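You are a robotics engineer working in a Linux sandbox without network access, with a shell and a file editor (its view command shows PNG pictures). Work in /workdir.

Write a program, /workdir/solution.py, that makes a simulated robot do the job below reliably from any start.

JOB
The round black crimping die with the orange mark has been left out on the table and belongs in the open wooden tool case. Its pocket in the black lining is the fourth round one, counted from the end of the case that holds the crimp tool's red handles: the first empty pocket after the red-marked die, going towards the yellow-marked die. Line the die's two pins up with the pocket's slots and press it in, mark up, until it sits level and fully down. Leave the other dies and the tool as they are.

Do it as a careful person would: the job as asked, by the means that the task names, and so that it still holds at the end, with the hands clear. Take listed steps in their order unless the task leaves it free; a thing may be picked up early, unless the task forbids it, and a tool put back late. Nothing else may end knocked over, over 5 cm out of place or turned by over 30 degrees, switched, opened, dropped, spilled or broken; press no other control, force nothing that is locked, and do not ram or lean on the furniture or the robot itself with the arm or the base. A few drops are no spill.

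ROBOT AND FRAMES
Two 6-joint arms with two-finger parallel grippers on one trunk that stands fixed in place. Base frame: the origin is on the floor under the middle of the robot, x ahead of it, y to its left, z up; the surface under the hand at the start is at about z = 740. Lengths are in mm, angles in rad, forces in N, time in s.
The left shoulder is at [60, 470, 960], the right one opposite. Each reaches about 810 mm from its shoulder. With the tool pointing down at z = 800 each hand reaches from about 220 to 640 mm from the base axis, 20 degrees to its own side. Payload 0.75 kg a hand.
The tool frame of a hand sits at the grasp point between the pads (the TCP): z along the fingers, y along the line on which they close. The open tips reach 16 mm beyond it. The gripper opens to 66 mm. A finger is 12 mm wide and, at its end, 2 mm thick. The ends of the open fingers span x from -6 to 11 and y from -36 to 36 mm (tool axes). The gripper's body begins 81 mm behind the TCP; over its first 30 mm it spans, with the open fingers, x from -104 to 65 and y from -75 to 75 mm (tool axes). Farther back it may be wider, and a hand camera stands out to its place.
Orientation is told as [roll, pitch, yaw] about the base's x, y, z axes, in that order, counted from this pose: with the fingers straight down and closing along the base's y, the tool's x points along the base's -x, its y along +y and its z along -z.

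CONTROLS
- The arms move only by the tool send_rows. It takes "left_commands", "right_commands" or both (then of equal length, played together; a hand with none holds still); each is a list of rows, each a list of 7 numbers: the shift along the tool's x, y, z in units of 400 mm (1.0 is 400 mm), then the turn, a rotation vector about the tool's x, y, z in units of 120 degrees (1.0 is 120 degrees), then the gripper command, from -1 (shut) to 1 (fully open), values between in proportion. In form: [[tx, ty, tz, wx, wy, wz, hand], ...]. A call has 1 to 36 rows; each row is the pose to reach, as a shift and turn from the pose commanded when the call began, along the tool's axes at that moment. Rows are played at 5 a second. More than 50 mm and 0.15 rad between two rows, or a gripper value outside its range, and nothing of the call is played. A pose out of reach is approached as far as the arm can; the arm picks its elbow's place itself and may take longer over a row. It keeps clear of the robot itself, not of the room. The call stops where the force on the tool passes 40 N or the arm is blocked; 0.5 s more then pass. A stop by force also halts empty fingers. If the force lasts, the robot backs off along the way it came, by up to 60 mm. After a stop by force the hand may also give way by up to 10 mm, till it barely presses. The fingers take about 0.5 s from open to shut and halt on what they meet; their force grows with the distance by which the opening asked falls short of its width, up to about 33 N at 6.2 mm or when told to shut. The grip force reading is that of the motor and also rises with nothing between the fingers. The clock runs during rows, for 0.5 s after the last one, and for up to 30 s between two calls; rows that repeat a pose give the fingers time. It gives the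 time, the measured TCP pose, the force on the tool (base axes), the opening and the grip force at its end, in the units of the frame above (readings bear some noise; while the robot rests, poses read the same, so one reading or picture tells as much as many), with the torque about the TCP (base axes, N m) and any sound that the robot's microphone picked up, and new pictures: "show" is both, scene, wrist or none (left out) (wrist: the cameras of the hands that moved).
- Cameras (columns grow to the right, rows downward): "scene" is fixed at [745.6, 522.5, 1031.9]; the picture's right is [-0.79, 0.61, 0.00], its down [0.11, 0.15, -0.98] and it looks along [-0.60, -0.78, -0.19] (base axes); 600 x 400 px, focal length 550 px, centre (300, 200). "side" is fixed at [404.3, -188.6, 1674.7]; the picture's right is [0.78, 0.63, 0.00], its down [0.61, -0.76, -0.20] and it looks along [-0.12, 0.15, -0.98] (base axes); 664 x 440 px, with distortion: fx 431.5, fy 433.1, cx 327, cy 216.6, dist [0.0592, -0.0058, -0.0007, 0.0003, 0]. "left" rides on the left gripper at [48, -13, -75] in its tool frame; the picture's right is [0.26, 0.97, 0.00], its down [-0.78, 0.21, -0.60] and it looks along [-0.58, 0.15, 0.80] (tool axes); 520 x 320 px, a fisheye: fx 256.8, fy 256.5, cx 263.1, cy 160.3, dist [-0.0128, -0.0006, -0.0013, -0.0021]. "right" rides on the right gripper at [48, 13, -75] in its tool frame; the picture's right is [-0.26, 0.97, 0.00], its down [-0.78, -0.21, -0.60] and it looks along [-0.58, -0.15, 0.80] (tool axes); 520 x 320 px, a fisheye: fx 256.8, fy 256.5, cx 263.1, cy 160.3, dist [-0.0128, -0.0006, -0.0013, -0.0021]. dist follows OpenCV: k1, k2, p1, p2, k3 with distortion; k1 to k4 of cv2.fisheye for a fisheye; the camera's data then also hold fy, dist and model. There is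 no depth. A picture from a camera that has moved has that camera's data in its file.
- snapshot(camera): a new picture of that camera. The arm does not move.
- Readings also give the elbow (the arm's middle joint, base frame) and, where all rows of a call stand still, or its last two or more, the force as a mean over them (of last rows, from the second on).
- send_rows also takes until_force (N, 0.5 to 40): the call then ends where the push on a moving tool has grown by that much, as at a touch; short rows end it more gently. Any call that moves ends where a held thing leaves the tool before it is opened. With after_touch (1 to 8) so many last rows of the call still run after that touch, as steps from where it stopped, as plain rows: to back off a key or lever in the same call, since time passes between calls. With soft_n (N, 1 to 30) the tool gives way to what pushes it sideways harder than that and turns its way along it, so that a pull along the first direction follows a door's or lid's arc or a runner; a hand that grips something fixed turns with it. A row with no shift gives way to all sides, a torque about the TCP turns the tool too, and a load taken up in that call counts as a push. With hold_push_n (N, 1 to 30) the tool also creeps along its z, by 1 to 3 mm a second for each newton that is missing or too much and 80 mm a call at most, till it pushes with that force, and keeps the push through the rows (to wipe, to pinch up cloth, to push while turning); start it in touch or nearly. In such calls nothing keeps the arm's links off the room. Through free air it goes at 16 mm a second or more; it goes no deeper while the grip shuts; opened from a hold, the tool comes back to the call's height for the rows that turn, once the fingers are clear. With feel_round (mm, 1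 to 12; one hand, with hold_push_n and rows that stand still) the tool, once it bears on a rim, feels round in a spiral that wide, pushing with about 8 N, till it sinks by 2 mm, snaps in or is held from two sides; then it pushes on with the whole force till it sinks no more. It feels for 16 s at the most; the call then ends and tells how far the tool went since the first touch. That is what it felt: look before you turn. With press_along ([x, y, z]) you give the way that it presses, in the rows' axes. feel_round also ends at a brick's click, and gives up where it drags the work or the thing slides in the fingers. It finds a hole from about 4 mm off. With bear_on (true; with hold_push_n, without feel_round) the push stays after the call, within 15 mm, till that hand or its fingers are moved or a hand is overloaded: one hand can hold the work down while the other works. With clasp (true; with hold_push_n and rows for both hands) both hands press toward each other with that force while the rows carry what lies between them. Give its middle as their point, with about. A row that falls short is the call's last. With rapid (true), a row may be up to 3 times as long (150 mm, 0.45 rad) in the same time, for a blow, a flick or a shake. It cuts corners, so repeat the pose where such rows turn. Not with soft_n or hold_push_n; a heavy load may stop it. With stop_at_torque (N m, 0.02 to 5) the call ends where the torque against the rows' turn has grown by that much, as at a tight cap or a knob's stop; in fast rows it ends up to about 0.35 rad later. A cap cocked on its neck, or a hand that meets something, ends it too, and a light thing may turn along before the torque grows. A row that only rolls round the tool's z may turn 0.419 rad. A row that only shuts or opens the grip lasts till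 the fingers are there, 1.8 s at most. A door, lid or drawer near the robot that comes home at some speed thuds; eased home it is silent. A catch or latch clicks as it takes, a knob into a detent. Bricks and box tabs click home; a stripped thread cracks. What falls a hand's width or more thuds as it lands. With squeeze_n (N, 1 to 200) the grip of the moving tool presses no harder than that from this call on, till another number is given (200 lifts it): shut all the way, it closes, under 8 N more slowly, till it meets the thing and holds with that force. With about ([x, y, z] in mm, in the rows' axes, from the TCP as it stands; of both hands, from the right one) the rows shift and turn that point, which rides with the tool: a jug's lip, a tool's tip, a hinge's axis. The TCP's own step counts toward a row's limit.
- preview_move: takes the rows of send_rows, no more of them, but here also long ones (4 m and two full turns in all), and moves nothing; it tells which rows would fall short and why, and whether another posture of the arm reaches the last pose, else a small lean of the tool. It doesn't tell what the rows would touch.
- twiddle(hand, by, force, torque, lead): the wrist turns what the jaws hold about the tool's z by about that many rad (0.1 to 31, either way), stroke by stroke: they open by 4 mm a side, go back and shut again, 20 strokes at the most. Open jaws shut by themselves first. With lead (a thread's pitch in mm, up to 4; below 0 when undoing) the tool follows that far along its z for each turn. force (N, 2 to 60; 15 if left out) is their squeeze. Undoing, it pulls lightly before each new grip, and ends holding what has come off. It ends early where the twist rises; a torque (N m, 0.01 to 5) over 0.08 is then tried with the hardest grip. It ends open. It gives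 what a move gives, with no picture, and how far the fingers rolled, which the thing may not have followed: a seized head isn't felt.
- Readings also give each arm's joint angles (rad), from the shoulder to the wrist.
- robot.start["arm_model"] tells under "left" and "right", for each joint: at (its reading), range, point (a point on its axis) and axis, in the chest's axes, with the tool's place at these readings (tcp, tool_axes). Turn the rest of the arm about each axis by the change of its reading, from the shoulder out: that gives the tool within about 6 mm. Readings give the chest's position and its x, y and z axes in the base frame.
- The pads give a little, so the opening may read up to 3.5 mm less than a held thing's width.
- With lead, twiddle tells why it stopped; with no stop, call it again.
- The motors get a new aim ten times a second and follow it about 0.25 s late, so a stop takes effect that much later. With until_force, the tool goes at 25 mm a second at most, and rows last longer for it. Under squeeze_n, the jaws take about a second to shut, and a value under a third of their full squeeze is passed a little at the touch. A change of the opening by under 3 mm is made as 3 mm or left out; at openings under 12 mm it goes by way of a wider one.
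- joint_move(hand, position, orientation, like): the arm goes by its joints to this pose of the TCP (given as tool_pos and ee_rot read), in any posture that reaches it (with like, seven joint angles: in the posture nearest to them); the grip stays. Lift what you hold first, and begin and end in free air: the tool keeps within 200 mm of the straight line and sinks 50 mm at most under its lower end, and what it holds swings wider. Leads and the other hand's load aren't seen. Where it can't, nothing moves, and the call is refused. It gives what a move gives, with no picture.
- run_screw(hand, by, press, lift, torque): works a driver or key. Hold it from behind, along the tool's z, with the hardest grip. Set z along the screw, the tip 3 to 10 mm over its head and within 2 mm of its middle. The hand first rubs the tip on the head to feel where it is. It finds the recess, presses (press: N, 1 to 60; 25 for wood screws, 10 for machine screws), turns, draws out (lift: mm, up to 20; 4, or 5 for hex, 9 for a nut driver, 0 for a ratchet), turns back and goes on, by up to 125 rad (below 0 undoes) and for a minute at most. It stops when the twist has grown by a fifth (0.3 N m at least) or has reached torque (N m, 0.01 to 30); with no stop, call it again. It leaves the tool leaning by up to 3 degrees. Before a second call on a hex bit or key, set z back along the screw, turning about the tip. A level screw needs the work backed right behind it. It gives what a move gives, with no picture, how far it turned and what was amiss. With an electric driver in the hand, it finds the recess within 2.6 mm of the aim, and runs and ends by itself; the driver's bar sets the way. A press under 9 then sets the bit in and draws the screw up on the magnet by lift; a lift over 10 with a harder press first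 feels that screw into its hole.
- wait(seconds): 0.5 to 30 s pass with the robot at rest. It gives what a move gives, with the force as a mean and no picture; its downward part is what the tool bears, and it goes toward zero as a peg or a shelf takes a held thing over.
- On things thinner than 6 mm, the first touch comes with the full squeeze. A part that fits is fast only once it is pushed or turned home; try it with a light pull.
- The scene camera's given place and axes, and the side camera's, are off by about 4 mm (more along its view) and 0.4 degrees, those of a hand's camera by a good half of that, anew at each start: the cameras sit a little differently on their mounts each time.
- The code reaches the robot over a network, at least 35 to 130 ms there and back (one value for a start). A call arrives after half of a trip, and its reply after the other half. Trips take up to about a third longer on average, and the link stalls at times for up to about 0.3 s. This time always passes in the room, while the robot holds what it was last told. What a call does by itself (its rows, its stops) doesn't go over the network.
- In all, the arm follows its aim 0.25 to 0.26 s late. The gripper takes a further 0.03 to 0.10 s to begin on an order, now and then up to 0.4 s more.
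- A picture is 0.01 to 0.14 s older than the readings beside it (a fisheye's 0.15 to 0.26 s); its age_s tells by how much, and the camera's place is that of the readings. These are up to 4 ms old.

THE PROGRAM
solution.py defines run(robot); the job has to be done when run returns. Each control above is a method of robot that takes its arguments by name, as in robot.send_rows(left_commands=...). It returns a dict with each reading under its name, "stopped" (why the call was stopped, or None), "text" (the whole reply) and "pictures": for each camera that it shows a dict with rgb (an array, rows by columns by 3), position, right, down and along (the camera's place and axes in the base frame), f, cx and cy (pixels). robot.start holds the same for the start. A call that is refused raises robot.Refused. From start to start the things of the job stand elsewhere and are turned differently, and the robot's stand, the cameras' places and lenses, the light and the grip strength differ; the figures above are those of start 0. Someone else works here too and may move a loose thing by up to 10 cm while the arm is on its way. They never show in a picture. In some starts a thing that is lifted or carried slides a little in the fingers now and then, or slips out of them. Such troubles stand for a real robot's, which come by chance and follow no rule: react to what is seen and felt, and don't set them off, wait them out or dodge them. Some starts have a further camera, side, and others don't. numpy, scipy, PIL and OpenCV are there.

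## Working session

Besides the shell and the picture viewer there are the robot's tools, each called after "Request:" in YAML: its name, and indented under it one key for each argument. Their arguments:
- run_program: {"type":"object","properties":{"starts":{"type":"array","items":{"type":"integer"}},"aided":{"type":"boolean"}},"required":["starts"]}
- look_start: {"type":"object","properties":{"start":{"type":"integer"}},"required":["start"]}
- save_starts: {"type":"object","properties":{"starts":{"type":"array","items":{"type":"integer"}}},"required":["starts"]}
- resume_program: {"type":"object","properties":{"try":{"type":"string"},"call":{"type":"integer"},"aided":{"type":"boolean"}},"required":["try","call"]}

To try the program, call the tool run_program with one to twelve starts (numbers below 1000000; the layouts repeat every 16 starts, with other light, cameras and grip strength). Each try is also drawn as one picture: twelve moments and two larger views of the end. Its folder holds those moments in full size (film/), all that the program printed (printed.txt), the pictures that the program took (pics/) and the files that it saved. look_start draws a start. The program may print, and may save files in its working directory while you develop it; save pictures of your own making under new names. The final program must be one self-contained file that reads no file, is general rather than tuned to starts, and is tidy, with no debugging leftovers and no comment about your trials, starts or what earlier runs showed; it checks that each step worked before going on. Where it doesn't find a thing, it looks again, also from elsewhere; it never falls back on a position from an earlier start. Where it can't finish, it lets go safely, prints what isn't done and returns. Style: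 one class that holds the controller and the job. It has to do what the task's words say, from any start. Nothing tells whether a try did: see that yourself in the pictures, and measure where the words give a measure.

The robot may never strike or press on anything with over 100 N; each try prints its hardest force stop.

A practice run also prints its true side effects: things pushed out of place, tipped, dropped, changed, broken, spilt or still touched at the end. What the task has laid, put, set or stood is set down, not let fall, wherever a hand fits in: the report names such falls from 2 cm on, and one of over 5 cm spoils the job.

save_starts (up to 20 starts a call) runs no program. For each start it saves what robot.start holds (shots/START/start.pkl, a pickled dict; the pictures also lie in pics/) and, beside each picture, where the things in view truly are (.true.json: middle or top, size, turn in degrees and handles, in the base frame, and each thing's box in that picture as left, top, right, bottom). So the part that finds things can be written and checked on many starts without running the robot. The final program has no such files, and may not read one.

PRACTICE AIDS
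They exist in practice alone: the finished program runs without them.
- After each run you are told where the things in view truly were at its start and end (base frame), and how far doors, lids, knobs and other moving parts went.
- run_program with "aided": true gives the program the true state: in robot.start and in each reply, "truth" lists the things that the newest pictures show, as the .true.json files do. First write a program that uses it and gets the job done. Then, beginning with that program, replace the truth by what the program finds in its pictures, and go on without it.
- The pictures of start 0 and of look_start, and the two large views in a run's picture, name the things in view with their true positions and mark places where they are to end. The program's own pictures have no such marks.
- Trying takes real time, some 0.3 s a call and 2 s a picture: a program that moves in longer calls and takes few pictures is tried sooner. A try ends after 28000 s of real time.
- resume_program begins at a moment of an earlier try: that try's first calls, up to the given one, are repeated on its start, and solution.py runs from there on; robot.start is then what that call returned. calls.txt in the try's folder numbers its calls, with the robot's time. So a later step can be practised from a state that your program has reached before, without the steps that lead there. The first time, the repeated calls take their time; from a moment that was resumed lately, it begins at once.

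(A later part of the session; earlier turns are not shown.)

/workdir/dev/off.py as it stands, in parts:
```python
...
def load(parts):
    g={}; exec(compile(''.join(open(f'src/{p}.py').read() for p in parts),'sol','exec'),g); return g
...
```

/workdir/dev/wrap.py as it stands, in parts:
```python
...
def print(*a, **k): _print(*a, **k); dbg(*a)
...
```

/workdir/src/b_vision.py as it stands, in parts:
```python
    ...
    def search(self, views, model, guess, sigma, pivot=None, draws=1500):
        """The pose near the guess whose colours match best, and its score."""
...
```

Request:
run_program:
  starts: [3006,3037,3019,3021,3007,3041]
  aided: true

```text
start 3006: the program ran to its end; ended at 226 s after 151 calls; force stops 0; side effects: none; picture: runs/031_start3006/film.png
truly, at the start (base frame, mm): orange marked die middle [529.0, -262.0, 746.0], turned 29.0 degrees; fourth die pocket top [490.0, 77.0, 751.0], turned -90.0 degrees; yellow marked die middle [490.0, 2.0, 757.0], turned -90.0 degrees; red marked die middle [491.0, 113.0, 757.0], turned -90.0 degrees; locator die middle [482.0, -37.0, 757.0], turned -90.0 degrees; crimp tool case middle [527.0, 45.0, 755.0], turned -90.0 degrees; spare screw packet middle [517.0, -72.0, 757.0], turned -90.0 degrees; crimp tool handle middle [539.0, 133.0, 759.0], turned to -0.0 degrees (shut 0.0, open 13.0); small hex key middle [493.0, -102.0, 752.0], turned -90.0 degrees; crimp tool middle [572.0, 45.0, 759.0], turned -90.0 degrees; crimp ram middle [555.0, -54.0, 758.0], slid to -0.0 (shut 0.0, open 4.0); crimp gauge middle [566.0, 110.0, 753.0], turned -84.0 degrees; test phone cord middle [525.0, 279.0, 769.0]; red jumper wire middle [531.0, 261.0, 745.0]; instruction sheet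 middle [686.0, 34.0, 824.0], its own corners [[742.0, -108.0, 876.0], [741.0, 176.0, 876.0], [630.0, 176.0, 772.0], [630.0, -108.0, 773.0]], 76% lying open; case lid middle [692.0, 44.0, 821.0], turned to 137.0 degrees (shut 0.0, open 137.0)
truly, at the end (base frame, mm): orange marked die middle [491.0, 74.0, 757.0], turned -90.0 degrees; fourth die pocket top [490.0, 74.0, 751.0], turned -90.0 degrees; green tie wire middle [505.0, 421.0, 758.0]; gun lever middle [504.0, 473.0, 753.0], turned to -0.0 degrees (shut 0.0, open 20.0); test phone cord middle [525.0, 279.0, 769.0]; termination gun middle [522.0, 477.0, 753.0], turned -90.0 degrees; wire hook middle [529.0, 513.0, 751.0], turned -56.0 degrees; carton lid middle [591.0, 352.0, 775.0], turned to 238.7 degrees (shut 0.0, open 240.0); red jumper wire middle [531.0, 261.0, 745.0]; phone hook switch middle [600.0, 290.0, 780.0], slid to 0.0 (shut 0.0, open 8.0); outer fold of the carton lid middle [589.0, 384.0, 741.0], turned to 0.7 degrees (shut -58.0, open 150.0); small hex key middle [495.0, -105.0, 752.0], turned -90.0 degrees; phone carton middle [593.0, 279.0, 775.0], turned -90.0 degrees; test phone middle [601.0, 286.0, 771.0], turned -90.0 degrees; star key middle [660.0, 298.0, 803.0], slid to -0.0 (shut 0.0, open 2.0); zero key middle [660.0, 286.0, 803.0], slid to -0.0 (shut 0.0, open 2.0)
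truly, parts that move: crimp tool handle turns from 0 (shut) to 13 (open) degrees: -0 at the start, -0 to -0 on the way, -0 at the end; crimp ram slides from 0 (shut) to 4 (open) mm: -0 at the start, -0 to -0 on the way, -0 at the end; case lid turns from 0 (shut) to 137 (open) degrees: 137 at the start, 137 to 137 on the way, 137 at the end; gun lever turns from 0 (shut) to 20 (open) degrees: -0 at the start, -0 to -0 on the way, -0 at the end; carton lid turns from 0 (shut) to 240 (open) degrees: 238.7 at the start, 238.7 to 238.7 on the way, 238.7 at the end; phone hook switch slides from 0 (shut) to 8 (open) mm: 0 at the start, 0 to 0 on the way, 0 at the end; outer fold of the carton lid turns from -58 (shut) to 150 (open) degrees: 0.7 at the start, 0.7 to 0.7 on the way, 0.7 at the end; star key slides from 0 (shut) to 2 (open) mm: -0 at the start, -0 to -0 on the way, -0 at the end
   STOP 62 stopped in row 5 (left hand): the held thing left the tool; the commanded pose is now the measured one | 
Starting the step again: the left hand has lost its hold on the die.
The die sits level and fully down in its pocket.

start 3037: the program ran to its end; ended at 158 s after 107 calls; force stops 0; side effects: none; picture: runs/031_start3037/film.png
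truly, at the start (base frame, mm): orange marked die middle [552.0, -218.0, 746.0], turned -76.0 degrees; fourth die pocket top [390.0, 127.0, 751.0], turned -90.0 degrees; yellow marked die middle [390.0, 52.0, 757.0], turned -90.0 degrees; red marked die middle [391.0, 163.0, 757.0], turned -90.0 degrees; locator die middle [382.0, 13.0, 757.0], turned -90.0 degrees; crimp tool case middle [427.0, 94.0, 755.0], turned -90.0 degrees; crimp tool handle middle [439.0, 183.0, 759.0], turned to -0.0 degrees (shut 0.0, open 13.0); small hex key middle [393.0, -52.0, 752.0], turned -90.0 degrees; spare screw packet middle [417.0, -22.0, 757.0], turned -90.0 degrees; crimp tool middle [472.0, 95.0, 759.0], turned -90.0 degrees; crimp gauge middle [466.0, 160.0, 753.0], turned -84.0 degrees; crimp ram middle [455.0, -5.0, 758.0], slid to -0.0 (shut 0.0, open 4.0); test set power switch middle [631.0, -416.0, 889.0], turned to -14.0 degrees (shut -14.0, open 14.0); instruction sheet middle [586.0, 84.0, 824.0], its own corners [[642.0, -58.0, 876.0], [642.0, 226.0, 876.0], [530.0, 226.0, 772.0], [530.0, -58.0, 773.0]], 76% lying open; test phone cord middle [425.0, 329.0, 769.0]; case lid middle [592.0, 94.0, 821.0], turned to 137.0 degrees (shut 0.0, open 137.0)
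truly, at the end (base frame, mm): orange marked die middle [391.0, 126.0, 757.0], turned -90.0 degrees; fourth die pocket top [390.0, 127.0, 751.0], turned -90.0 degrees; test phone cord middle [425.0, 329.0, 769.0]; green tie wire middle [405.0, 471.0, 758.0]; carton lid middle [491.0, 402.0, 775.0], turned to 238.7 degrees (shut 0.0, open 240.0); phone hook switch middle [500.0, 340.0, 780.0], slid to 0.0 (shut 0.0, open 8.0); phone carton middle [493.0, 329.0, 775.0], turned -90.0 degrees; gun lever middle [404.0, 523.0, 753.0], turned to -0.0 degrees (shut 0.0, open 20.0); test phone middle [501.0, 336.0, 771.0], turned -90.0 degrees; termination gun middle [423.0, 527.0, 753.0], turned -90.0 degrees; zero key middle [560.0, 336.0, 803.0], slid to -0.0 (shut 0.0, open 2.0); hash key middle [560.0, 325.0, 803.0], slid to -0.0 (shut 0.0, open 2.0); outer fold of the carton lid middle [489.0, 434.0, 741.0], turned to 0.7 degrees (shut -58.0, open 150.0); eight key middle [571.0, 336.0, 803.0], slid to -0.0 (shut 0.0, open 2.0); nine key middle [571.0, 325.0, 803.0], slid to -0.0 (shut 0.0, open 2.0); test set power switch middle [631.0, -416.0, 889.0], turned to -14.0 degrees (shut -14.0, open 14.0)
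truly, parts that move: crimp tool handle turns from 0 (shut) to 13 (open) degrees: -0 at the start, -0 to -0 on the way, -0 at the end; crimp ram slides from 0 (shut) to 4 (open) mm: -0 at the start, -0 to -0 on the way, -0 at the end; test set power switch turns from -14 (shut) to 14 (open) degrees: -14 at the start, -14 to -14 on the way, -14 at the end; case lid turns from 0 (shut) to 137 (open) degrees: 137 at the start, 137 to 137 on the way, 137 at the end; mode dial turns from -100 (shut) to 50 (open) degrees: -100 at the start, -100 to -100 on the way, -100 at the end; second case latch turns from 0 (shut) to 110 (open) degrees: 84 at the start, 84 to 84.1 on the way, 84.1 at the end; carton lid turns from 0 (shut) to 240 (open) degrees: 238.7 at the start, 238.7 to 238.7 on the way, 238.7 at the end; phone hook switch slides from 0 (shut) to 8 (open) mm: 0 at the start, 0 to 0 on the way, 0 at the end
The die sits level and fully down in its pocket.

start 3019: the program ran to its end; ended at 147 s after 101 calls; force stops 0; side effects: none; picture: runs/031_start3019/film.png
truly, at the start (base frame, mm): orange marked die middle [672.0, -260.0, 746.0], turned 162.0 degrees; fourth die pocket top [490.0, 77.0, 751.0], turned -90.0 degrees; red marked die middle [491.0, 113.0, 757.0], turned -90.0 degrees; yellow marked die middle [490.0, 2.0, 757.0], turned -90.0 degrees; crimp tool case middle [527.0, 44.0, 755.0], turned -90.0 degrees; crimp tool handle middle [539.0, 133.0, 759.0], turned to -0.0 degrees (shut 0.0, open 13.0); locator die middle [482.0, -37.0, 757.0], turned -90.0 degrees; crimp gauge middle [566.0, 110.0, 753.0], turned -84.0 degrees; crimp tool middle [572.0, 45.0, 759.0], turned -90.0 degrees; spare screw packet middle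 [517.0, -72.0, 757.0], turned -90.0 degrees; crimp ram middle [555.0, -55.0, 758.0], slid to -0.0 (shut 0.0, open 4.0); small hex key middle [493.0, -102.0, 752.0], turned -90.0 degrees; test phone cord middle [525.0, 279.0, 769.0]; red jumper wire middle [531.0, 261.0, 745.0]; instruction sheet middle [686.0, 34.0, 824.0], its own corners [[742.0, -108.0, 876.0], [742.0, 176.0, 876.0], [630.0, 176.0, 772.0], [630.0, -108.0, 773.0]], 76% lying open; case lid middle [692.0, 44.0, 821.0], turned to 137.0 degrees (shut 0.0, open 137.0)
truly, at the end (base frame, mm): orange marked die middle [490.0, 77.0, 757.0], turned -90.0 degrees; fourth die pocket top [490.0, 77.0, 751.0], turned -90.0 degrees; green tie wire middle [505.0, 421.0, 758.0]; gun lever middle [504.0, 473.0, 753.0], turned to -0.0 degrees (shut 0.0, open 20.0); test phone cord middle [525.0, 279.0, 769.0]; termination gun middle [522.0, 477.0, 753.0], turned -90.0 degrees; wire hook middle [529.0, 513.0, 751.0], turned -56.0 degrees; carton lid middle [591.0, 351.0, 775.0], turned to 238.7 degrees (shut 0.0, open 240.0); red jumper wire middle [531.0, 261.0, 745.0]; phone hook switch middle [600.0, 290.0, 780.0], slid to 0.0 (shut 0.0, open 8.0); outer fold of the carton lid middle [589.0, 384.0, 741.0], turned to 0.7 degrees (shut -58.0, open 150.0); phone carton middle [593.0, 279.0, 775.0], turned -90.0 degrees; small hex key middle [493.0, -102.0, 752.0], turned -90.0 degrees; test phone middle [601.0, 286.0, 771.0], turned -90.0 degrees; star key middle [660.0, 298.0, 803.0], slid to -0.0 (shut 0.0, open 2.0); zero key middle [660.0, 286.0, 803.0], slid to -0.0 (shut 0.0, open 2.0)
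truly, parts that move: crimp tool handle turns from 0 (shut) to 13 (open) degrees: -0 at the start, -0 to -0 on the way, -0 at the end; crimp ram slides from 0 (shut) to 4 (open) mm: -0 at the start, -0 to -0 on the way, -0 at the end; case lid turns from 0 (shut) to 137 (open) degrees: 137 at the start, 137 to 137 on the way, 137 at the end; second case latch turns from 0 (shut) to 110 (open) degrees: 84 at the start, 84 to 84 on the way, 84 at the end; gun lever turns from 0 (shut) to 20 (open) degrees: -0 at the start, -0 to -0 on the way, -0 at the end; carton lid turns from 0 (shut) to 240 (open) degrees: 238.7 at the start, 238.7 to 238.7 on the way, 238.7 at the end; phone hook switch slides from 0 (shut) to 8 (open) mm: 0 at the start, 0 to 0 on the way, 0 at the end; outer fold of the carton lid turns from -58 (shut) to 150 (open) degrees: 0.7 at the start, 0.7 to 0.7 on the way, 0.7 at the end
The die sits level and fully down in its pocket.

start 3021: the program ran to its end; ended at 232 s after 147 calls; force stops 0; side effects: none; picture: runs/031_start3021/film.png
truly, at the start (base frame, mm): orange marked die middle [552.0, -218.0, 746.0], turned -76.0 degrees; fourth die pocket top [390.0, 127.0, 751.0], turned -90.0 degrees; yellow marked die middle [390.0, 52.0, 757.0], turned -90.0 degrees; red marked die middle [391.0, 163.0, 757.0], turned -90.0 degrees; locator die middle [382.0, 13.0, 757.0], turned -90.0 degrees; crimp tool case middle [427.0, 94.0, 755.0], turned -90.0 degrees; small hex key middle [393.0, -52.0, 752.0], turned -90.0 degrees; crimp tool handle middle [439.0, 183.0, 759.0], turned to -0.0 degrees (shut 0.0, open 13.0); crimp tool middle [472.0, 95.0, 759.0], turned -90.0 degrees; crimp gauge middle [466.0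, 160.0, 753.0], turned -84.0 degrees; spare screw packet middle [417.0, -22.0, 757.0], turned -90.0 degrees; crimp ram middle [455.0, -5.0, 758.0], slid to -0.0 (shut 0.0, open 4.0); instruction sheet middle [586.0, 84.0, 824.0], its own corners [[642.0, -58.0, 876.0], [642.0, 226.0, 876.0], [530.0, 226.0, 772.0], [530.0, -58.0, 773.0]], 76% lying open; case lid middle [592.0, 94.0, 821.0], turned to 137.0 degrees (shut 0.0, open 137.0); test set power switch middle [631.0, -416.0, 889.0], turned to -14.0 degrees (shut -14.0, open 14.0); test phone cord middle [425.0, 329.0, 769.0]
truly, at the end (base frame, mm): orange marked die middle [392.0, 126.0, 757.0], turned -90.0 degrees; fourth die pocket top [390.0, 127.0, 751.0], turned -90.0 degrees; test phone cord middle [425.0, 329.0, 769.0]; green tie wire middle [405.0, 471.0, 758.0]; carton lid middle [491.0, 402.0, 775.0], turned to 238.7 degrees (shut 0.0, open 240.0); phone hook switch middle [500.0, 340.0, 780.0], slid to 0.0 (shut 0.0, open 8.0); red jumper wire middle [431.0, 311.0, 745.0]; phone carton middle [493.0, 329.0, 775.0], turned -90.0 degrees; test phone middle [501.0, 336.0, 771.0], turned -90.0 degrees; gun lever middle [404.0, 523.0, 753.0], turned to -0.0 degrees (shut 0.0, open 20.0); termination gun middle [423.0, 527.0, 753.0], turned -90.0 degrees; outer fold of the carton lid middle [489.0, 434.0, 741.0], turned to 0.7 degrees (shut -58.0, open 150.0); test set power switch middle [631.0, -416.0, 889.0], turned to -14.0 degrees (shut -14.0, open 14.0); wire hook middle [429.0, 563.0, 751.0], turned -56.0 degrees; crimp tool handle middle [439.0, 183.0, 759.0], turned to -0.0 degrees (shut 0.0, open 13.0); red marked die middle [391.0, 163.0, 757.0], turned -90.0 degrees
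truly, parts that move: crimp tool handle turns from 0 (shut) to 13 (open) degrees: -0 at the start, -0 to -0 on the way, -0 at the end; crimp ram slides from 0 (shut) to 4 (open) mm: -0 at the start, -0 to -0 on the way, -0 at the end; case lid turns from 0 (shut) to 137 (open) degrees: 137 at the start, 137 to 137 on the way, 137 at the end; test set power switch turns from -14 (shut) to 14 (open) degrees: -14 at the start, -14 to -14 on the way, -14 at the end; carton lid turns from 0 (shut) to 240 (open) degrees: 238.7 at the start, 238.7 to 238.7 on the way, 238.7 at the end; gun lever turns from 0 (shut) to 20 (open) degrees: -0 at the start, -0 to -0 on the way, -0 at the end; outer fold of the carton lid turns from -58 (shut) to 150 (open) degrees: 0.7 at the start, 0.7 to 0.7 on the way, 0.7 at the end; mode dial turns from -100 (shut) to 50 (open) degrees: -100 at the start, -100 to -100 on the way, -100 at the end
   STOP 59 stopped in row 7 (left hand): the held thing left the tool; the commanded pose is now the measured one | 
Starting the step again: the left hand has lost its hold on the die.
   STOP 85 stopped in row 5 (left hand): the held thing left the tool; the commanded pose is now the measured one | 
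Starting the step again: the left hand has lost its hold on the die.
The die sits level and fully down in its pocket.

start 3007: the program ran to its end; ended at 160 s after 111 calls; force stops 1, the hardest at 40 N; side effects: none; picture: runs/031_start3007/film.png
truly, at the start (base frame, mm): orange marked die middle [582.0, -238.0, 746.0], turned -95.0 degrees; fourth die pocket top [490.0, 127.0, 751.0], turned -90.0 degrees; small hex key middle [493.0, -52.0, 752.0], turned -90.0 degrees; spare screw packet middle [517.0, -22.0, 757.0], turned -90.0 degrees; locator die middle [482.0, 13.0, 757.0], turned -90.0 degrees; crimp ram middle [555.0, -5.0, 758.0], slid to -0.0 (shut 0.0, open 4.0); yellow marked die middle [490.0, 52.0, 757.0], turned -90.0 degrees; crimp tool middle [572.0, 95.0, 759.0], turned -90.0 degrees; crimp tool case middle [527.0, 94.0, 755.0], turned -90.0 degrees; red marked die middle [491.0, 163.0, 757.0], turned -90.0 degrees; crimp tool handle middle [539.0, 183.0, 759.0], turned to -0.0 degrees (shut 0.0, open 13.0); second case latch middle [767.0, -29.0, 900.0], turned to 84.0 degrees (shut 0.0, open 110.0); instruction sheet middle [686.0, 84.0, 824.0], its own corners [[742.0, -58.0, 876.0], [742.0, 226.0, 876.0], [630.0, 226.0, 772.0], [630.0, -58.0, 773.0]], 76% lying open; crimp gauge middle [566.0, 160.0, 753.0], turned -84.0 degrees; test set power switch middle [731.0, -416.0, 889.0], turned to -14.0 degrees (shut -14.0, open 14.0); case lid middle [692.0, 94.0, 821.0], turned to 137.0 degrees (shut 0.0, open 137.0)
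truly, at the end (base frame, mm): orange marked die middle [492.0, 125.0, 757.0], turned -90.0 degrees; fourth die pocket top [490.0, 127.0, 751.0], turned -90.0 degrees; test phone cord middle [525.0, 329.0, 769.0]; green tie wire middle [505.0, 471.0, 758.0]; red jumper wire middle [531.0, 311.0, 745.0]; gun lever middle [504.0, 523.0, 753.0], turned to -0.0 degrees (shut 0.0, open 20.0); carton lid middle [591.0, 401.0, 775.0], turned to 238.7 degrees (shut 0.0, open 240.0); phone hook switch middle [600.0, 340.0, 780.0], slid to 0.0 (shut 0.0, open 8.0); termination gun middle [523.0, 527.0, 753.0], turned -90.0 degrees; phone carton middle [593.0, 329.0, 775.0], turned -90.0 degrees; red marked die middle [491.0, 163.0, 757.0], turned -90.0 degrees; wire hook middle [529.0, 563.0, 751.0], turned -56.0 degrees; test phone middle [601.0, 336.0, 771.0], turned -90.0 degrees; outer fold of the carton lid middle [589.0, 434.0, 741.0], turned to 0.7 degrees (shut -58.0, open 150.0); crimp tool handle middle [539.0, 182.0, 759.0], turned to -0.0 degrees (shut 0.0, open 13.0); zero key middle [660.0, 336.0, 803.0], slid to -0.0 (shut 0.0, open 2.0)
truly, parts that move: crimp ram slides from 0 (shut) to 4 (open) mm: -0 at the start, -0 to -0 on the way, -0 at the end; crimp tool handle turns from 0 (shut) to 13 (open) degrees: -0 at the start, -0 to -0 on the way, -0 at the end; second case latch turns from 0 (shut) to 110 (open) degrees: 84 at the start, 84 to 84.1 on the way, 84.1 at the end; test set power switch turns from -14 (shut) to 14 (open) degrees: -14 at the start, -14 to -14 on the way, -14 at the end; case lid turns from 0 (shut) to 137 (open) degrees: 137 at the start, 137 to 137 on the way, 137 at the end; gun lever turns from 0 (shut) to 20 (open) degrees: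 -0 at the start, -0 to -0 on the way, -0 at the end; carton lid turns from 0 (shut) to 240 (open) degrees: 238.7 at the start, 238.7 to 238.7 on the way, 238.7 at the end; phone hook switch slides from 0 (shut) to 8 (open) mm: 0 at the start, 0 to 0 on the way, 0 at the end
   STOP 31 stopped in row 3 (right hand): the force on the tool passed its limit at 40 N (the readings are from after the stop); the commanded pose is now the measured one | 
The die sits level and fully down in its pocket.

start 3041: the program ran to its end; ended at 197 s after 135 calls; force stops 0; side effects: none; picture: runs/031_start3041/film.png
truly, at the start (base frame, mm): orange marked die middle [513.0, -209.0, 746.0], turned 55.0 degrees; fourth die pocket top [390.0, 177.0, 751.0], turned -90.0 degrees; yellow marked die middle [390.0, 102.0, 757.0], turned -90.0 degrees; crimp tool case middle [427.0, 144.0, 755.0], turned -90.0 degrees; locator die middle [382.0, 63.0, 757.0], turned -90.0 degrees; crimp tool middle [472.0, 145.0, 759.0], turned -90.0 degrees; red marked die middle [391.0, 213.0, 757.0], turned -90.0 degrees; crimp ram middle [455.0, 45.0, 758.0], slid to -0.0 (shut 0.0, open 4.0); instruction sheet middle [586.0, 134.0, 824.0], its own corners [[642.0, -8.0, 876.0], [642.0, 276.0, 876.0], [530.0, 276.0, 772.0], [530.0, -8.0, 773.0]], 76% lying open; spare screw packet middle [417.0, 28.0, 757.0], turned -90.0 degrees; crimp tool handle middle [439.0, 233.0, 759.0], turned to -0.0 degrees (shut 0.0, open 13.0); crimp gauge middle [466.0, 210.0, 753.0], turned -84.0 degrees; case lid middle [592.0, 144.0, 821.0], turned to 137.0 degrees (shut 0.0, open 137.0); small hex key middle [393.0, -2.0, 752.0], turned -90.0 degrees; second case latch middle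 [667.0, 21.0, 900.0], turned to 84.0 degrees (shut 0.0, open 110.0); first case latch middle [667.0, 261.0, 900.0], turned to 84.0 degrees (shut 0.0, open 110.0)
truly, at the end (base frame, mm): orange marked die middle [391.0, 177.0, 757.0], turned -91.0 degrees; fourth die pocket top [390.0, 177.0, 751.0], turned -90.0 degrees; test phone cord middle [425.0, 379.0, 769.0]; test phone plug middle [416.0, 342.0, 749.0], turned -90.0 degrees; phone hook switch middle [500.0, 390.0, 780.0], slid to 0.0 (shut 0.0, open 8.0); carton lid middle [491.0, 452.0, 775.0], turned to 238.7 degrees (shut 0.0, open 240.0); green tie wire middle [405.0, 521.0, 758.0]; phone carton middle [493.0, 379.0, 775.0], turned -90.0 degrees; test phone middle [501.0, 386.0, 771.0], turned -90.0 degrees; red marked die middle [391.0, 213.0, 757.0], turned -90.0 degrees; crimp tool handle middle [439.0, 233.0, 759.0], turned to -0.0 degrees (shut 0.0, open 13.0); gun lever middle [404.0, 573.0, 753.0], turned to -0.0 degrees (shut 0.0, open 20.0); test set power switch middle [631.0, -366.0, 889.0], turned to -14.0 degrees (shut -14.0, open 14.0); outer fold of the carton lid middle [489.0, 484.0, 741.0], turned to 0.7 degrees (shut -58.0, open 150.0); termination gun middle [423.0, 577.0, 753.0], turned -90.0 degrees; crimp gauge middle [466.0, 210.0, 753.0], turned -84.0 degrees
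truly, parts that move: crimp ram slides from 0 (shut) to 4 (open) mm: -0 at the start, -0 to -0 on the way, -0 at the end; crimp tool handle turns from 0 (shut) to 13 (open) degrees: -0 at the start, -0 to -0 on the way, -0 at the end; case lid turns from 0 (shut) to 137 (open) degrees: 137 at the start, 137 to 137 on the way, 137 at the end; second case latch turns from 0 (shut) to 110 (open) degrees: 84 at the start, 84 to 84 on the way, 84 at the end; first case latch turns from 0 (shut) to 110 (open) degrees: 84 at the start, 84 to 84 on the way, 84 at the end; phone hook switch slides from 0 (shut) to 8 (open) mm: 0 at the start, 0 to 0 on the way, 0 at the end; carton lid turns from 0 (shut) to 240 (open) degrees: 238.7 at the start, 238.7 to 238.7 on the way, 238.7 at the end; test set power switch turns from -14 (shut) to 14 (open) degrees: -14 at the start, -14 to -14 on the way, -14 at the end
   STOP 25 stopped in row 6 (right hand): the held thing left the tool; the commanded pose is now the measured one | 
Starting the step again: the right hand has lost its hold on the die.
The die sits level and fully down in its pocket.
```

```bash
cd /workdir && cat > dev/marg.py <<'EOF'
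import re,sys,glob
for d in sorted(glob.glob(sys.argv[1])):
    L=open(d+'/debug.txt').read().split('\n'); o={}
    for l in L:
        m=re.search(r'share ([\d.]+) n (\d+) score ([\d.]+)',l)
        if m:
            k='caseL' if 'case left' in l else 'caseR' if 'case right' in l else 'top' if ' top ' in l else 'die'
            o.setdefault(k,[]).append(tuple(map(float,m.groups())))
        if ' found ' in l: o.setdefault('found',[]).append((float(l.split()[-1]),0,float(l.split()[-2])))
    print(d[5:],' | '.join('%s sh %s sc %.2f'%(k,' '.join('%.2f'%x for x in sorted(a[0] for a in v)[:3]),min(a[2] for a in v)) for k,v in sorted(o.items())), [l[-20:] for l in L if 'mount' in l])
EOF
python3 dev/marg.py 'runs/031*'; echo; sed -n 1,40p runs/031_start3007/debug.txt | cut -c1-190; python3 - <<'EOF'
import pickle
log=pickle.load(open('/workdir/runs/031_start3006/log.pkl','rb'))
last=None
for n,(name,rep,st) in enumerate(log):
    for t in rep.get('truth') or []:
        if t['name'] in('fourth die pocket',):
            k=t.get('centre') or t.get('top')
            if k!=last: print(n,t['name'],k,t['yaw'])
            last=k
EOF
```

```text
031_start3006 caseL sh 0.67 0.67 0.68 sc 0.76 | caseR sh 0.90 0.95 0.95 sc 0.79 | die sh 0.88 0.96 0.99 sc 0.86 | found sh 0.99 sc 0.92 | top sh 0.67 0.72 0.74 sc 0.68 ["4] {'right', 'left'}"]
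031_start3007 caseL sh 0.68 0.70 0.71 sc 0.83 | caseR sh 0.84 0.84 0.85 sc 0.75 | die sh 0.56 0.56 0.58 sc 0.84 | found sh 0.81 sc 0.89 | top sh 0.74 0.75 0.79 sc 0.79 ["8] {'left', 'right'}"]
031_start3019 caseL sh 0.88 0.88 0.90 sc 0.82 | caseR sh 0.72 0.76 0.77 sc 0.75 | die sh 0.50 0.58 0.66 sc 0.85 | found sh 0.85 sc 0.90 | top sh 0.74 0.82 0.84 sc 0.79 ["4] {'right', 'left'}"]
031_start3021 caseL sh 0.68 0.71 0.71 sc 0.73 | caseR sh 0.89 0.91 0.93 sc 0.73 | die sh 0.72 0.76 0.85 sc 0.87 | found sh 0.85 sc 0.91 | top sh 0.63 0.65 0.67 sc 0.74 ["7] {'right', 'left'}"]
031_start3037 caseL sh 0.69 0.70 0.70 sc 0.78 | caseR sh 0.94 0.95 0.96 sc 0.74 | die sh 0.78 0.83 0.85 sc 0.87 | found sh 0.92 sc 0.91 | top sh 0.68 0.72 0.72 sc 0.76 ["6] {'right', 'left'}"]
031_start3041 caseL sh 0.84 0.85 0.86 sc 0.80 | caseR sh 0.97 0.98 0.98 sc 0.69 | die sh 0.79 0.83 0.85 sc 0.73 | found sh 0.97 0.97 sc 0.91 | top sh 0.81 0.89 0.95 sc 0.76 ["7] {'right', 'left'}"]

   TRUE 1 [582.0, -238.0, 746.0] -95.0 0 [740.0, 752.0]
7 case left [489.4 122.2 762. ] rpy [ 0.   0.  -2.6] share 0.90 n 540 score 0.90 err [-0.7  2.6] 1.7 tip [-10.5 -52.8 186.1]
11 mount [ 49.8 -11.4 -75.2] [ 48.1  12.4 -73.8] {'left', 'right'}
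13 case right [480.9 130.6 762. ] rpy [0.  0.  2.6] share 0.84 n 469 score 0.86 err [3.9 2.6] 3.4 tip [  20.5 -115.9   71.2]
15 found [ 578.8 -240.4  738.2] rpy [  1.   -0.1 176.4] 0.8913753 0.811965811965812
15 DIE [  80.7 -375.1  -22. ] rpy [  0.    0.  173.7]
15 PLAN right side 270 lean 30.0 yaws [83.7 50. ] [ 29. -97.   0.] rpy [  0.   0. 140.]
17 die ('[ 573.  -228.8  740. ] rpy [  0.    0.  179.1]', 'share 0.72 n 118 score 0.89', 'err', array([ 5.8, -1.2]), 9.0, 'tip', array([-5.7, 24.8, 65.3]))
19 die ('[ 574.6 -231.8  740. ] rpy [  0.    0.  179.1]', 'share 0.58 n 122 score 0.90', 'err', array([ 5.6, -1.4]), 8.5, 'tip', array([ 2.1, -4.2, 19.8]))
21 die ('[ 574.8 -232.1  740. ] rpy [  0.    0.  179.2]', 'share 0.56 n 118 score 0.90', 'err', array([ 5.6, -1.6]), 8.4, 'tip', array([ 0.6, -1.4, 20.5]))
23 die ('[ 573.9 -232.1  740. ] rpy [  0.    0.  179.5]', 'share 0.56 n 122 score 0.84', 'err', array([ 5.6, -0.4]), 8.1, 'tip', array([-0.5, -0.7,  5.4]))
   TRUE 24 [584.0, -238.0, 746.0] -96.0 1 [740.0, 753.0]
24 opening 53.2
24 held [ 5.8  1.6 19.4] rpy [-149.8   -0.    90. ]
   TRUE 25 [584.0, -238.0, 763.0] -95.0 2 [756.0, 770.0]
   TRUE 26 [532.0, -152.0, 764.0] -133.0 2 [757.0, 771.0]
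   TRUE 27 [529.0, -153.0, 788.0] -132.0 2 [781.0, 795.0]
   TRUE 28 [518.0, 25.0, 781.0] -130.0 3 [774.0, 788.0]
   TRUE 29 [519.0, 28.0, 785.0] -130.0 2 [778.0, 792.0]
30 case right [481.5 130.7 762. ] rpy [0.  0.  2.5] share 0.87 n 216 score 0.76 err [3.9 2.5] 3.6 tip [ 30.4 -97.3  20.8]
30   top share 0.82 n 47 score 0.87 [ 5.8  0.8 19.2] rpy [-150.6   -0.1   89.5] [0.5, 0.13, 0.77] [0.6 0.6 0.4]
30 held die [ 28.8 -97.9  16.2] rpy [  2.3  -0.7 140.6] in hand [ 5.8  0.8 19.2] rpy [-150.6   -0.1   89.5]
   STOP 31 stopped in row 3 (right hand): the force on the tool passed its limit at 40 N (the readings are from after the stop); the commanded pose is now the measured one | 
   TRUE 31 [521.0, 27.0, 777.0] -131.0 2 [770.0, 785.0]
32 case right [480.2 131.6 762. ] rpy [0.  0.  2.8] share 0.84 n 195 score 0.77 err [3.9 2.4] 3.0 tip [ 32.5 -98.3  13.3]
32   top share 0.74 n 42 score 0.87 [ 5.1  0.6 20.3] rpy [-150.9   -0.5   89.6] [0.51, 0.13, 0.8] [0.6 0.7 0.5]
32 held die [ 31.9 -98.    8. ] rpy [ -0.2   0.7 139.5] in hand [ 5.1  0.6 20.3] rpy [-150.9   -0.5   89.6]
   TRUE 33 [517.0, 28.0, 776.0] -131.0 1 [769.0, 783.0]
   TRUE 34 [518.0, 29.0, 778.0] -131.0 1 [771.0, 785.0]
35 case right [480.4 131.2 762. ] rpy [0.  0.  2.7] share 0.86 n 201 score 0.75 err [3.8 2.4] 3.3 tip [ 29.6 -96.3  13.9]
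35   top share 0.79 n 45 score 0.87 [ 5.9  0.6 19. ] rpy [-150.6   -0.8   89.3] [0.59, 0.12, 0.93] [0.6 0.7 0.4]
35 held die [ 28.1 -96.9   9.3] rpy [  0.2   0.2 140. ] in hand [ 5.9  0.6 19. ] rpy [-150.6   -0.8   89.3]
   TRUE 36 [519.0, 29.0, 768.0] -131.0 1 [762.0, 775.0]
37 case right [480.  131.6 762. ] rpy [0.  0.  2.8] share 0.85 n 153 score 0.75 err [3.9 2.4] 3.6 tip [ 29.9 -96.4   4.2]
37   top share 0.75 n 43 score 0.86 [ 5.2  0.6 20.1] rpy [-150.8   -1.    89.4] [0.54, 0.12, 0.84] [0.6 0.7 0.5]
37 held die [ 29.2 -96.2  -1. ] rpy [ -0.2   0.1 139.8] in hand [ 5.2  0.6 20.1] rpy [-150.8   -1.    89.4]
   TRUE 38 [519.0, 29.0, 768.0] -131.0 0 [762.0, 774.0]
45 case left [493.5 125.3 762. ] rpy [ 0.   0.  -2.8] share 0.87 n 354 score 0.90 err [-0.9  2.6] 0.3 tip [  27.3 -103.4   55.6]
45   top share 0.84 n 48 score 0.88 [ 28.6 -97.   -1.1] rpy [  0.1  -1.2 139.4] [1.0, 0.44, 1.31] [1.8 1.7 0.9]
47 case left [493.8 124.9 762. ] rpy [ 0.   0.  -2.7] share 0.85 n 305 score 0.89 err [-0.9  2.7] 1.1 tip [  26.1 -123.9   44.6]
0 fourth die pocket [490.0, 77.0, 751.0] -90.0
121 fourth die pocket [490.0, 74.0, 751.0] -90.0
```

```bash
cd /workdir && grep -v ' top ' runs/031_start3006/debug.txt | cut -c1-170 | sed -n 1,125p
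```

```text
   TRUE 1 [529.0, -262.0, 746.0] 29.0 0 [740.0, 752.0]
7 case left [486.4  75.1 762. ] rpy [0.  0.  0.7] share 0.83 n 473 score 0.91 err [-0.7  0.7] 1.6 tip [-12.9 -39.8 195.3]
11 mount [ 42.5 -11.8 -69.8] [ 46.9  12.7 -74.4] {'right', 'left'}
13 case right [490.3  79.3 762. ] rpy [ 0.   0.  -0.5] share 0.99 n 344 score 0.86 err [-0.9  0.4] -1.5 tip [  21.5 -113.8   64.7]
17 found [ 529.  -263.5  735.9] rpy [  0.   -0.6 -61.3] 0.91954285 0.992
17 DIE [  41.9 -342.5  -22. ] rpy [  0.    0.  -60.8]
17 PLAN right side 0 lean 21.0 yaws [-60.8 104.3] [ 29.  -75.    3.3] rpy [ -9.3  -6.8 100.5]
20 die ('[ 528.6 -263.7  740. ] rpy [  0.    0.  -61.2]', 'share 0.99 n 159 score 0.92', 'err', array([-1.9,  0. ]), 1.7, 'tip', array([-10.7,  -0.1,  64. ]))
23 die ('[ 528.7 -262.9  740. ] rpy [  0.    0.  -61.4]', 'share 0.96 n 183 score 0.91', 'err', array([-1.9, -0.1]), 1.3, 'tip', array([ 0.2,  1.4, 22.4]))
25 die ('[ 528.6 -262.5  740. ] rpy [  0.    0.  -61.5]', 'share 0.88 n 179 score 0.86', 'err', array([-1.9, -0.2]), 1.2, 'tip', array([ 1.7, -0.8,  3.7]))
26 opening 28.4
26 held [ 5.4 -0.  18.7] rpy [ 180.   -21.2 -180. ]
   TRUE 27 [529.0, -262.0, 763.0] 29.0 0 [757.0, 769.0]
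   TRUE 28 [519.0, -220.0, 756.0] 132.0 2 [749.0, 763.0]
   TRUE 29 [514.0, -199.0, 751.0] -170.0 6 [742.0, 760.0]
   TRUE 30 [516.0, -198.0, 780.0] -169.0 6 [771.0, 789.0]
   TRUE 31 [519.0, 0.0, 778.0] -170.0 15 [765.0, 792.0]
32 case right [491.2  78.6 762. ] rpy [ 0.  0. -1.] share 0.90 n 220 score 0.79 err [-0.6  0.2] -2.2 tip [ 27.4 -74.6  22.6]
32 held die [ 29.4 -74.    9.7] rpy [ -8.3 -11.9 100.9] in hand [ 8.5 -0.1 27.3] rpy [-179.9  -16.8 -179.2]
   TRUE 33 [518.0, -1.0, 778.0] -170.0 11 [767.0, 790.0]
34 case right [490.9  78.7 762. ] rpy [ 0.  0. -1.] share 0.95 n 276 score 0.80 err [-0.7  0.4] -2.2 tip [ 26.5 -75.4  22.6]
34 held die [ 29.  -74.9   9. ] rpy [ -9.2  -7.  100.8] in hand [ 7.9 -0.3 28.4] rpy [ 180.   -16.2 -179.2]
   TRUE 35 [519.0, -2.0, 771.0] -170.0 11 [760.0, 782.0]
36 case right [490.8  78.7 762. ] rpy [ 0.  0. -1.] share 0.95 n 290 score 0.79 err [-0.6  0.3] -2.0 tip [ 27.4 -76.2  15.1]
36 held die [ 29.9 -76.1   1.6] rpy [ -9.2  -6.2 100.5] in hand [ 8.  -0.2 28.2] rpy [ 179.9  -16.4 -179. ]
   TRUE 37 [519.0, -2.0, 768.0] -169.0 0 [762.0, 774.0]
45 case left [488.7  76.2 762. ] rpy [0.  0.  0.5] share 0.85 n 297 score 0.90 err [-0.4  0.5] -0.6 tip [ 32.1 -81.5  57.4]
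47 case left [488.4  76.1 762. ] rpy [0.  0.  0.5] share 0.82 n 241 score 0.85 err [-0.6  0.1] 1.3 tip [  28.6 -104.1   38.7]
49 case left [489.2  77.  762. ] rpy [0.  0.  0.5] share 0.86 n 311 score 0.88 err [-0.7  0.1] 0.1 tip [ 26.3 -43.4  41. ]
49 DIE [ 28.6 -78.    0. ] rpy [  0.    0.  101.3]
49 PLAN left side None lean 28.0 yaws [-78.7  -0. ] [0. 0. 0.] rpy [  0.   0. 180.]
53 case left [488.9  76.3 762. ] rpy [0.  0.  0.5] share 0.77 n 156 score 0.86 err [-0.8 -0. ] 0.7 tip [ 27.6 -63.   64.5]
56 case left [488.6  76.3 762. ] rpy [0.  0.  0.5] share 0.73 n 126 score 0.84 err [-0.6  0.1] 1.1 tip [ 29.1 -79.   24.3]
59 case left [488.5  76.3 762. ] rpy [0.  0.  0.4] share 0.75 n 158 score 0.79 err [-0.7  0. ] 1.1 tip [ 27.5 -76.9   4. ]
   TRUE 60 [518.0, -3.0, 768.0] -169.0 0 [762.0, 774.0]
60 opening 28.8
60 held [ 3.9  0.  19.4] rpy [-180.    27.8    0. ]
   TRUE 61 [516.0, -2.0, 778.0] -171.0 1 [771.0, 784.0]
   STOP 62 stopped in row 5 (left hand): the held thing left the tool; the commanded pose is now the measured one | 
   TRUE 62 [516.0, 21.0, 768.0] -168.0 0 [762.0, 774.0]
Starting the step again: the left hand has lost its hold on the die.
70 case left [489.3  76.2 762. ] rpy [0.  0.  0.6] share 0.79 n 267 score 0.89 err [-0.6  0.3] 0.8 tip [ 29.8 -22.8  58.5]
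72 case left [489.1  75.8 762. ] rpy [0.  0.  0.7] share 0.74 n 253 score 0.87 err [-0.4  0.3] 0.5 tip [ 25.5 -80.7  40.9]
74 case left [489.3  76.8 762. ] rpy [0.  0.  0.5] share 0.78 n 287 score 0.88 err [-0.6  0.2] 0.8 tip [ 24.4 -19.4  41.3]
74 DIE [ 26.2 -55.3   0. ] rpy [  0.    0.  101.9]
74 PLAN left side None lean 22.0 yaws [-78.1  -0. ] [0. 0. 0.] rpy [  0.   0. 180.]
78 case left [489.   76.3 762. ] rpy [0.  0.  0.5] share 0.77 n 185 score 0.87 err [-0.7  0.1] 0.8 tip [ 24.3 -44.1  61.2]
81 case left [488.7  76.5 762. ] rpy [0.  0.  0.5] share 0.73 n 166 score 0.85 err [-0.5  0. ] 1.0 tip [ 26.3 -57.4  24.1]
83 case left [488.2  77.6 762. ] rpy [0.  0.  0.4] share 0.75 n 167 score 0.81 err [-0.8 -0.2] 2.8 tip [ 25.9 -56.    6.8]
   TRUE 84 [514.0, 21.0, 768.0] -169.0 0 [762.0, 774.0]
84 opening 28.8
84 held [ 5.4 -0.  20.1] rpy [180.   22.2  -0. ]
   TRUE 85 [513.0, 21.0, 778.0] -167.0 1 [772.0, 784.0]
   TRUE 86 [518.0, 68.0, 785.0] -167.0 0 [779.0, 791.0]
   TRUE 87 [488.0, 78.0, 781.0] -89.0 1 [774.0, 787.0]
88 case left [490.3  76.4 762. ] rpy [0.  0.  0.5] share 0.73 n 205 score 0.83 err [-0.4  0.1] 0.1 tip [-3.2  1.  15.9]
88 held die [-1.   1.3 10.7] rpy [  0.2  -0.9 179.9] in hand [ 2.2  0.3 21.4] rpy [-179.9   22.1   -0.5]
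   TRUE 89 [490.0, 75.0, 774.0] -89.0 0 [767.0, 780.0]
   TRUE 90 [489.0, 77.0, 775.0] -89.0 0 [769.0, 781.0]
   TRUE 91 [488.0, 77.0, 770.0] -89.0 1 [764.0, 776.0]
92 case left [490.2  76.6 762. ] rpy [0.  0.  0.5] share 0.71 n 168 score 0.79 err [-0.3  0.2] -0.2 tip [-3.1 -0.4  5.2]
92 held die [ 0.4  0.1 -0.8] rpy [   0.     0.2 -179.6] in hand [ 1.4  0.4 22.6] rpy [-179.6   21.6   -0.8]
   TRUE 93 [488.0, 75.0, 768.0] -90.0 0 [762.0, 775.0]
94 case left [490.1  76.5 762. ] rpy [0.  0.  0.4] share 0.73 n 168 score 0.78 err [-0.4  0.2] -0.1 tip [-2.9 -2.1  3.8]
94 held die [-0.5 -1.8 -1.4] rpy [   0.2   -0.3 -179.9] in hand [ 2.1  0.4 21.5] rpy [-179.8   22.    -1. ]
   TRUE 95 [490.0, 75.0, 768.0] -90.0 0 [762.0, 774.0]
96 case left [490.2  76.5 762. ] rpy [0.  0.  0.4] share 0.72 n 166 score 0.78 err [-0.4  0.2] -0.2 tip [-1.6 -2.4  3.2]
96 held die [ 0.5 -1.9 -1.9] rpy [  0.5  -0.6 179.9] in hand [ 2.4  0.5 21.2] rpy [-179.7   22.6   -0.8]
   TRUE 97 [491.0, 74.0, 768.0] -91.0 1 [761.0, 774.0]
98 case left [490.1  76.4 762. ] rpy [0.  0.  0.5] share 0.70 n 162 score 0.77 err [-0.4  0.1] 0.1 tip [-0.5 -2.8  2.6]
98 held die [ 1.7 -2.4 -2.2] rpy [  0.6   0.8 179.9] in hand [ 2.3  0.4 21. ] rpy [-179.6   22.2   -1. ]
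   TRUE 99 [490.0, 74.0, 768.0] -91.0 1 [761.0, 774.0]
100 case left [489.9  76.5 762. ] rpy [0.  0.  0.4] share 0.67 n 154 score 0.78 err [-0.4  0.1] -0.2 tip [-1.  -2.5  2.7]
100 held die [ 0.7 -2.3 -1.8] rpy [  0.8   0.4 179.7] in hand [ 2.5  0.3 20.5] rpy [-179.2   22.3   -0.9]
102 case left [490.1  76.7 762. ] rpy [0.  0.  0.5] share 0.72 n 166 score 0.78 err [-0.4  0.1] -0.1 tip [-0.9 -2.6  2.8]
102 held die [ 0.4 -2.3 -1.5] rpy [  1.   -0.4 179.4] in hand [ 2.9  0.3 20.1] rpy [-178.8   23.    -0.6]
   TRUE 103 [490.0, 75.0, 774.0] -90.0 1 [767.0, 780.0]
   TRUE 104 [488.0, 76.0, 770.0] -90.0 1 [764.0, 777.0]
   TRUE 105 [490.0, 75.0, 773.0] -90.0 1 [767.0, 780.0]
106 case left [489.9  76.3 762. ] rpy [0.  0.  0.6] share 0.70 n 180 score 0.80 err [-0.5  0.2] -0.1 tip [-0.7 -1.3  8.1]
106 held die [ 1.7 -1.   3.4] rpy [  0.6   1.4 179.9] in hand [ 2.1  0.2 21. ] rpy [-178.6   21.6   -0.8]
   TRUE 107 [489.0, 77.0, 772.0] -90.0 1 [766.0, 779.0]
   TRUE 108 [489.0, 77.0, 771.0] -90.0 1 [765.0, 778.0]
   TRUE 109 [489.0, 75.0, 774.0] -90.0 1 [768.0, 780.0]
110 case left [490.1  76.6 762. ] rpy [0.  0.  0.5] share 0.67 n 174 score 0.81 err [-0.4  0.2] -0.3 tip [-2.4 -2.   9.1]
110 held die [-1.4 -1.8  4.9] rpy [ -0.   -1.7 179.5] in hand [ 3.   0.1 19.9] rpy [-178.6   23.3   -0.4]
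   TRUE 111 [491.0, 76.0, 773.0] -90.0 1 [766.0, 779.0]
   TRUE 112 [490.0, 76.0, 772.0] -90.0 1 [766.0, 779.0]
   TRUE 113 [490.0, 77.0, 773.0] -90.0 2 [766.0, 780.0]
114 case left [489.9  76.6 762. ] rpy [0.  0.  0.6] share 0.68 n 172 score 0.80 err [-0.3  0.2] -0.3 tip [-1.1  0.1  8. ]
114 held die [-0.6  0.2  4.2] rpy [ -0.5  -0.5 179.7] in hand [ 3.4 -0.  19.4] rpy [-178.7   24.1   -0.1]
   TRUE 115 [490.0, 77.0, 767.0] -90.0 2 [760.0, 774.0]
116 case left [490.3  76.2 762. ] rpy [0.  0.  0.5] share 0.70 n 159 score 0.76 err [-0.4  0.1] -0.1 tip [-1.4  0.5  2.1]
116 held die [ 1.   1.  -2.9] rpy [ -0.2   1.7 179.6] in hand [ 2.2  0.4 21.3] rpy [-178.6   22.4    0.3]
   TRUE 117 [489.0, 77.0, 767.0] -89.0 1 [761.0, 773.0]
118 case left [490.3  76.2 762. ] rpy [0.  0.  0.5] share 0.68 n 155 score 0.77 err [-0.5  0.1] -0.1 tip [-1.6  0.3  2. ]
118 held die [ 0.2  0.6 -2.7] rpy [   0.2    0.3 -179.9] in hand [ 2.5  0.2 20.7] rpy [-178.6   22.5    0.1]
   TRUE 119 [490.0, 77.0, 767.0] -89.0 1 [761.0, 773.0]
120 case left [490.3  76.4 762. ] rpy [0.  0.  0.5] share 0.68 n 152 score 0.77 err [-0.4  0.1] -0.2 tip [-1.5  0.2  1.9]
120 held die [ 0.   0.5 -2.6] rpy [   0.3   -0.5 -180. ] in hand [ 2.7  0.2 20.5] rpy [-178.4   23.3    0.3]
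   TRUE 121 [490.0, 75.0, 757.0] -90.0 0 [751.0, 763.0]
126 case left [490.   74.1 762. ] rpy [0. 0. 1.] share 0.76 n 294 score 0.91 err [-0.8  0.3] 0.7 tip [ 1.7  2.2 59.2]
128 case left [489.4  74.9 762. ] rpy [0.  0.  1.1] share 0.80 n 306 score 0.89 err [-0.7  0.3] 1.6 tip [ -4.1 -23.   40.6]
130 case left [490.2  74.5 762. ] rpy [0.  0.  0.8] share 0.80 n 221 score 0.89 err [-0.9  0.2] 0.6 tip [-8.5 37.6 42.5]
130 DIE [ -1.3  -0.  -11.7] rpy [  3.8  -1.9 178.3]
135 case left [489.8  74.6 762. ] rpy [0. 0. 1.] share 0.71 n 210 score 0.89 err [-0.7  0. ] 0.6 tip [-0.1 -1.4 13.1]
137 case left [490.2  74.8 762. ] rpy [0. 0. 1.] share 0.74 n 188 score 0.88 err [-0.6 -0.1] 0.7 tip [-1.4 -0.8  5.2]
   TRUE 139 [491.0, 74.0, 757.0] -90.0 0 [751.0, 763.0]
139 pressed [-3.2, 2.4, 18.5] [-9.61, 7.86, 17.52]
140 case left [490.1  74.7 762. ] rpy [0. 0. 1.] share 0.69 n 166 score 0.88 err [-0.8  0.2] 0.6 tip [ 0.  -1.5  1. ]
145 case left [489.9  74.1 762. ] rpy [0. 0. 1.] share 0.79 n 316 score 0.91 err [-0.8  0.3] 0.7 tip [-0.7  0.  59.7]
147 case left [489.5  74.5 762. ] rpy [0. 0. 1.] share 0.77 n 308 score 0.89 err [-0.7  0.3] 0.9 tip [ -3.9 -25.3  42.7]
149 case left [490.5  74.4 762. ] rpy [0. 0. 1.] share 0.75 n 197 score 0.89 err [-0.8  0.1] 0.6 tip [-6.7 36.6 38.8]
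149 DIE [  0.5  -0.4 -12.1] rpy [ -0.1  -2.4 179. ]
The die sits level and fully down in its pocket.
```

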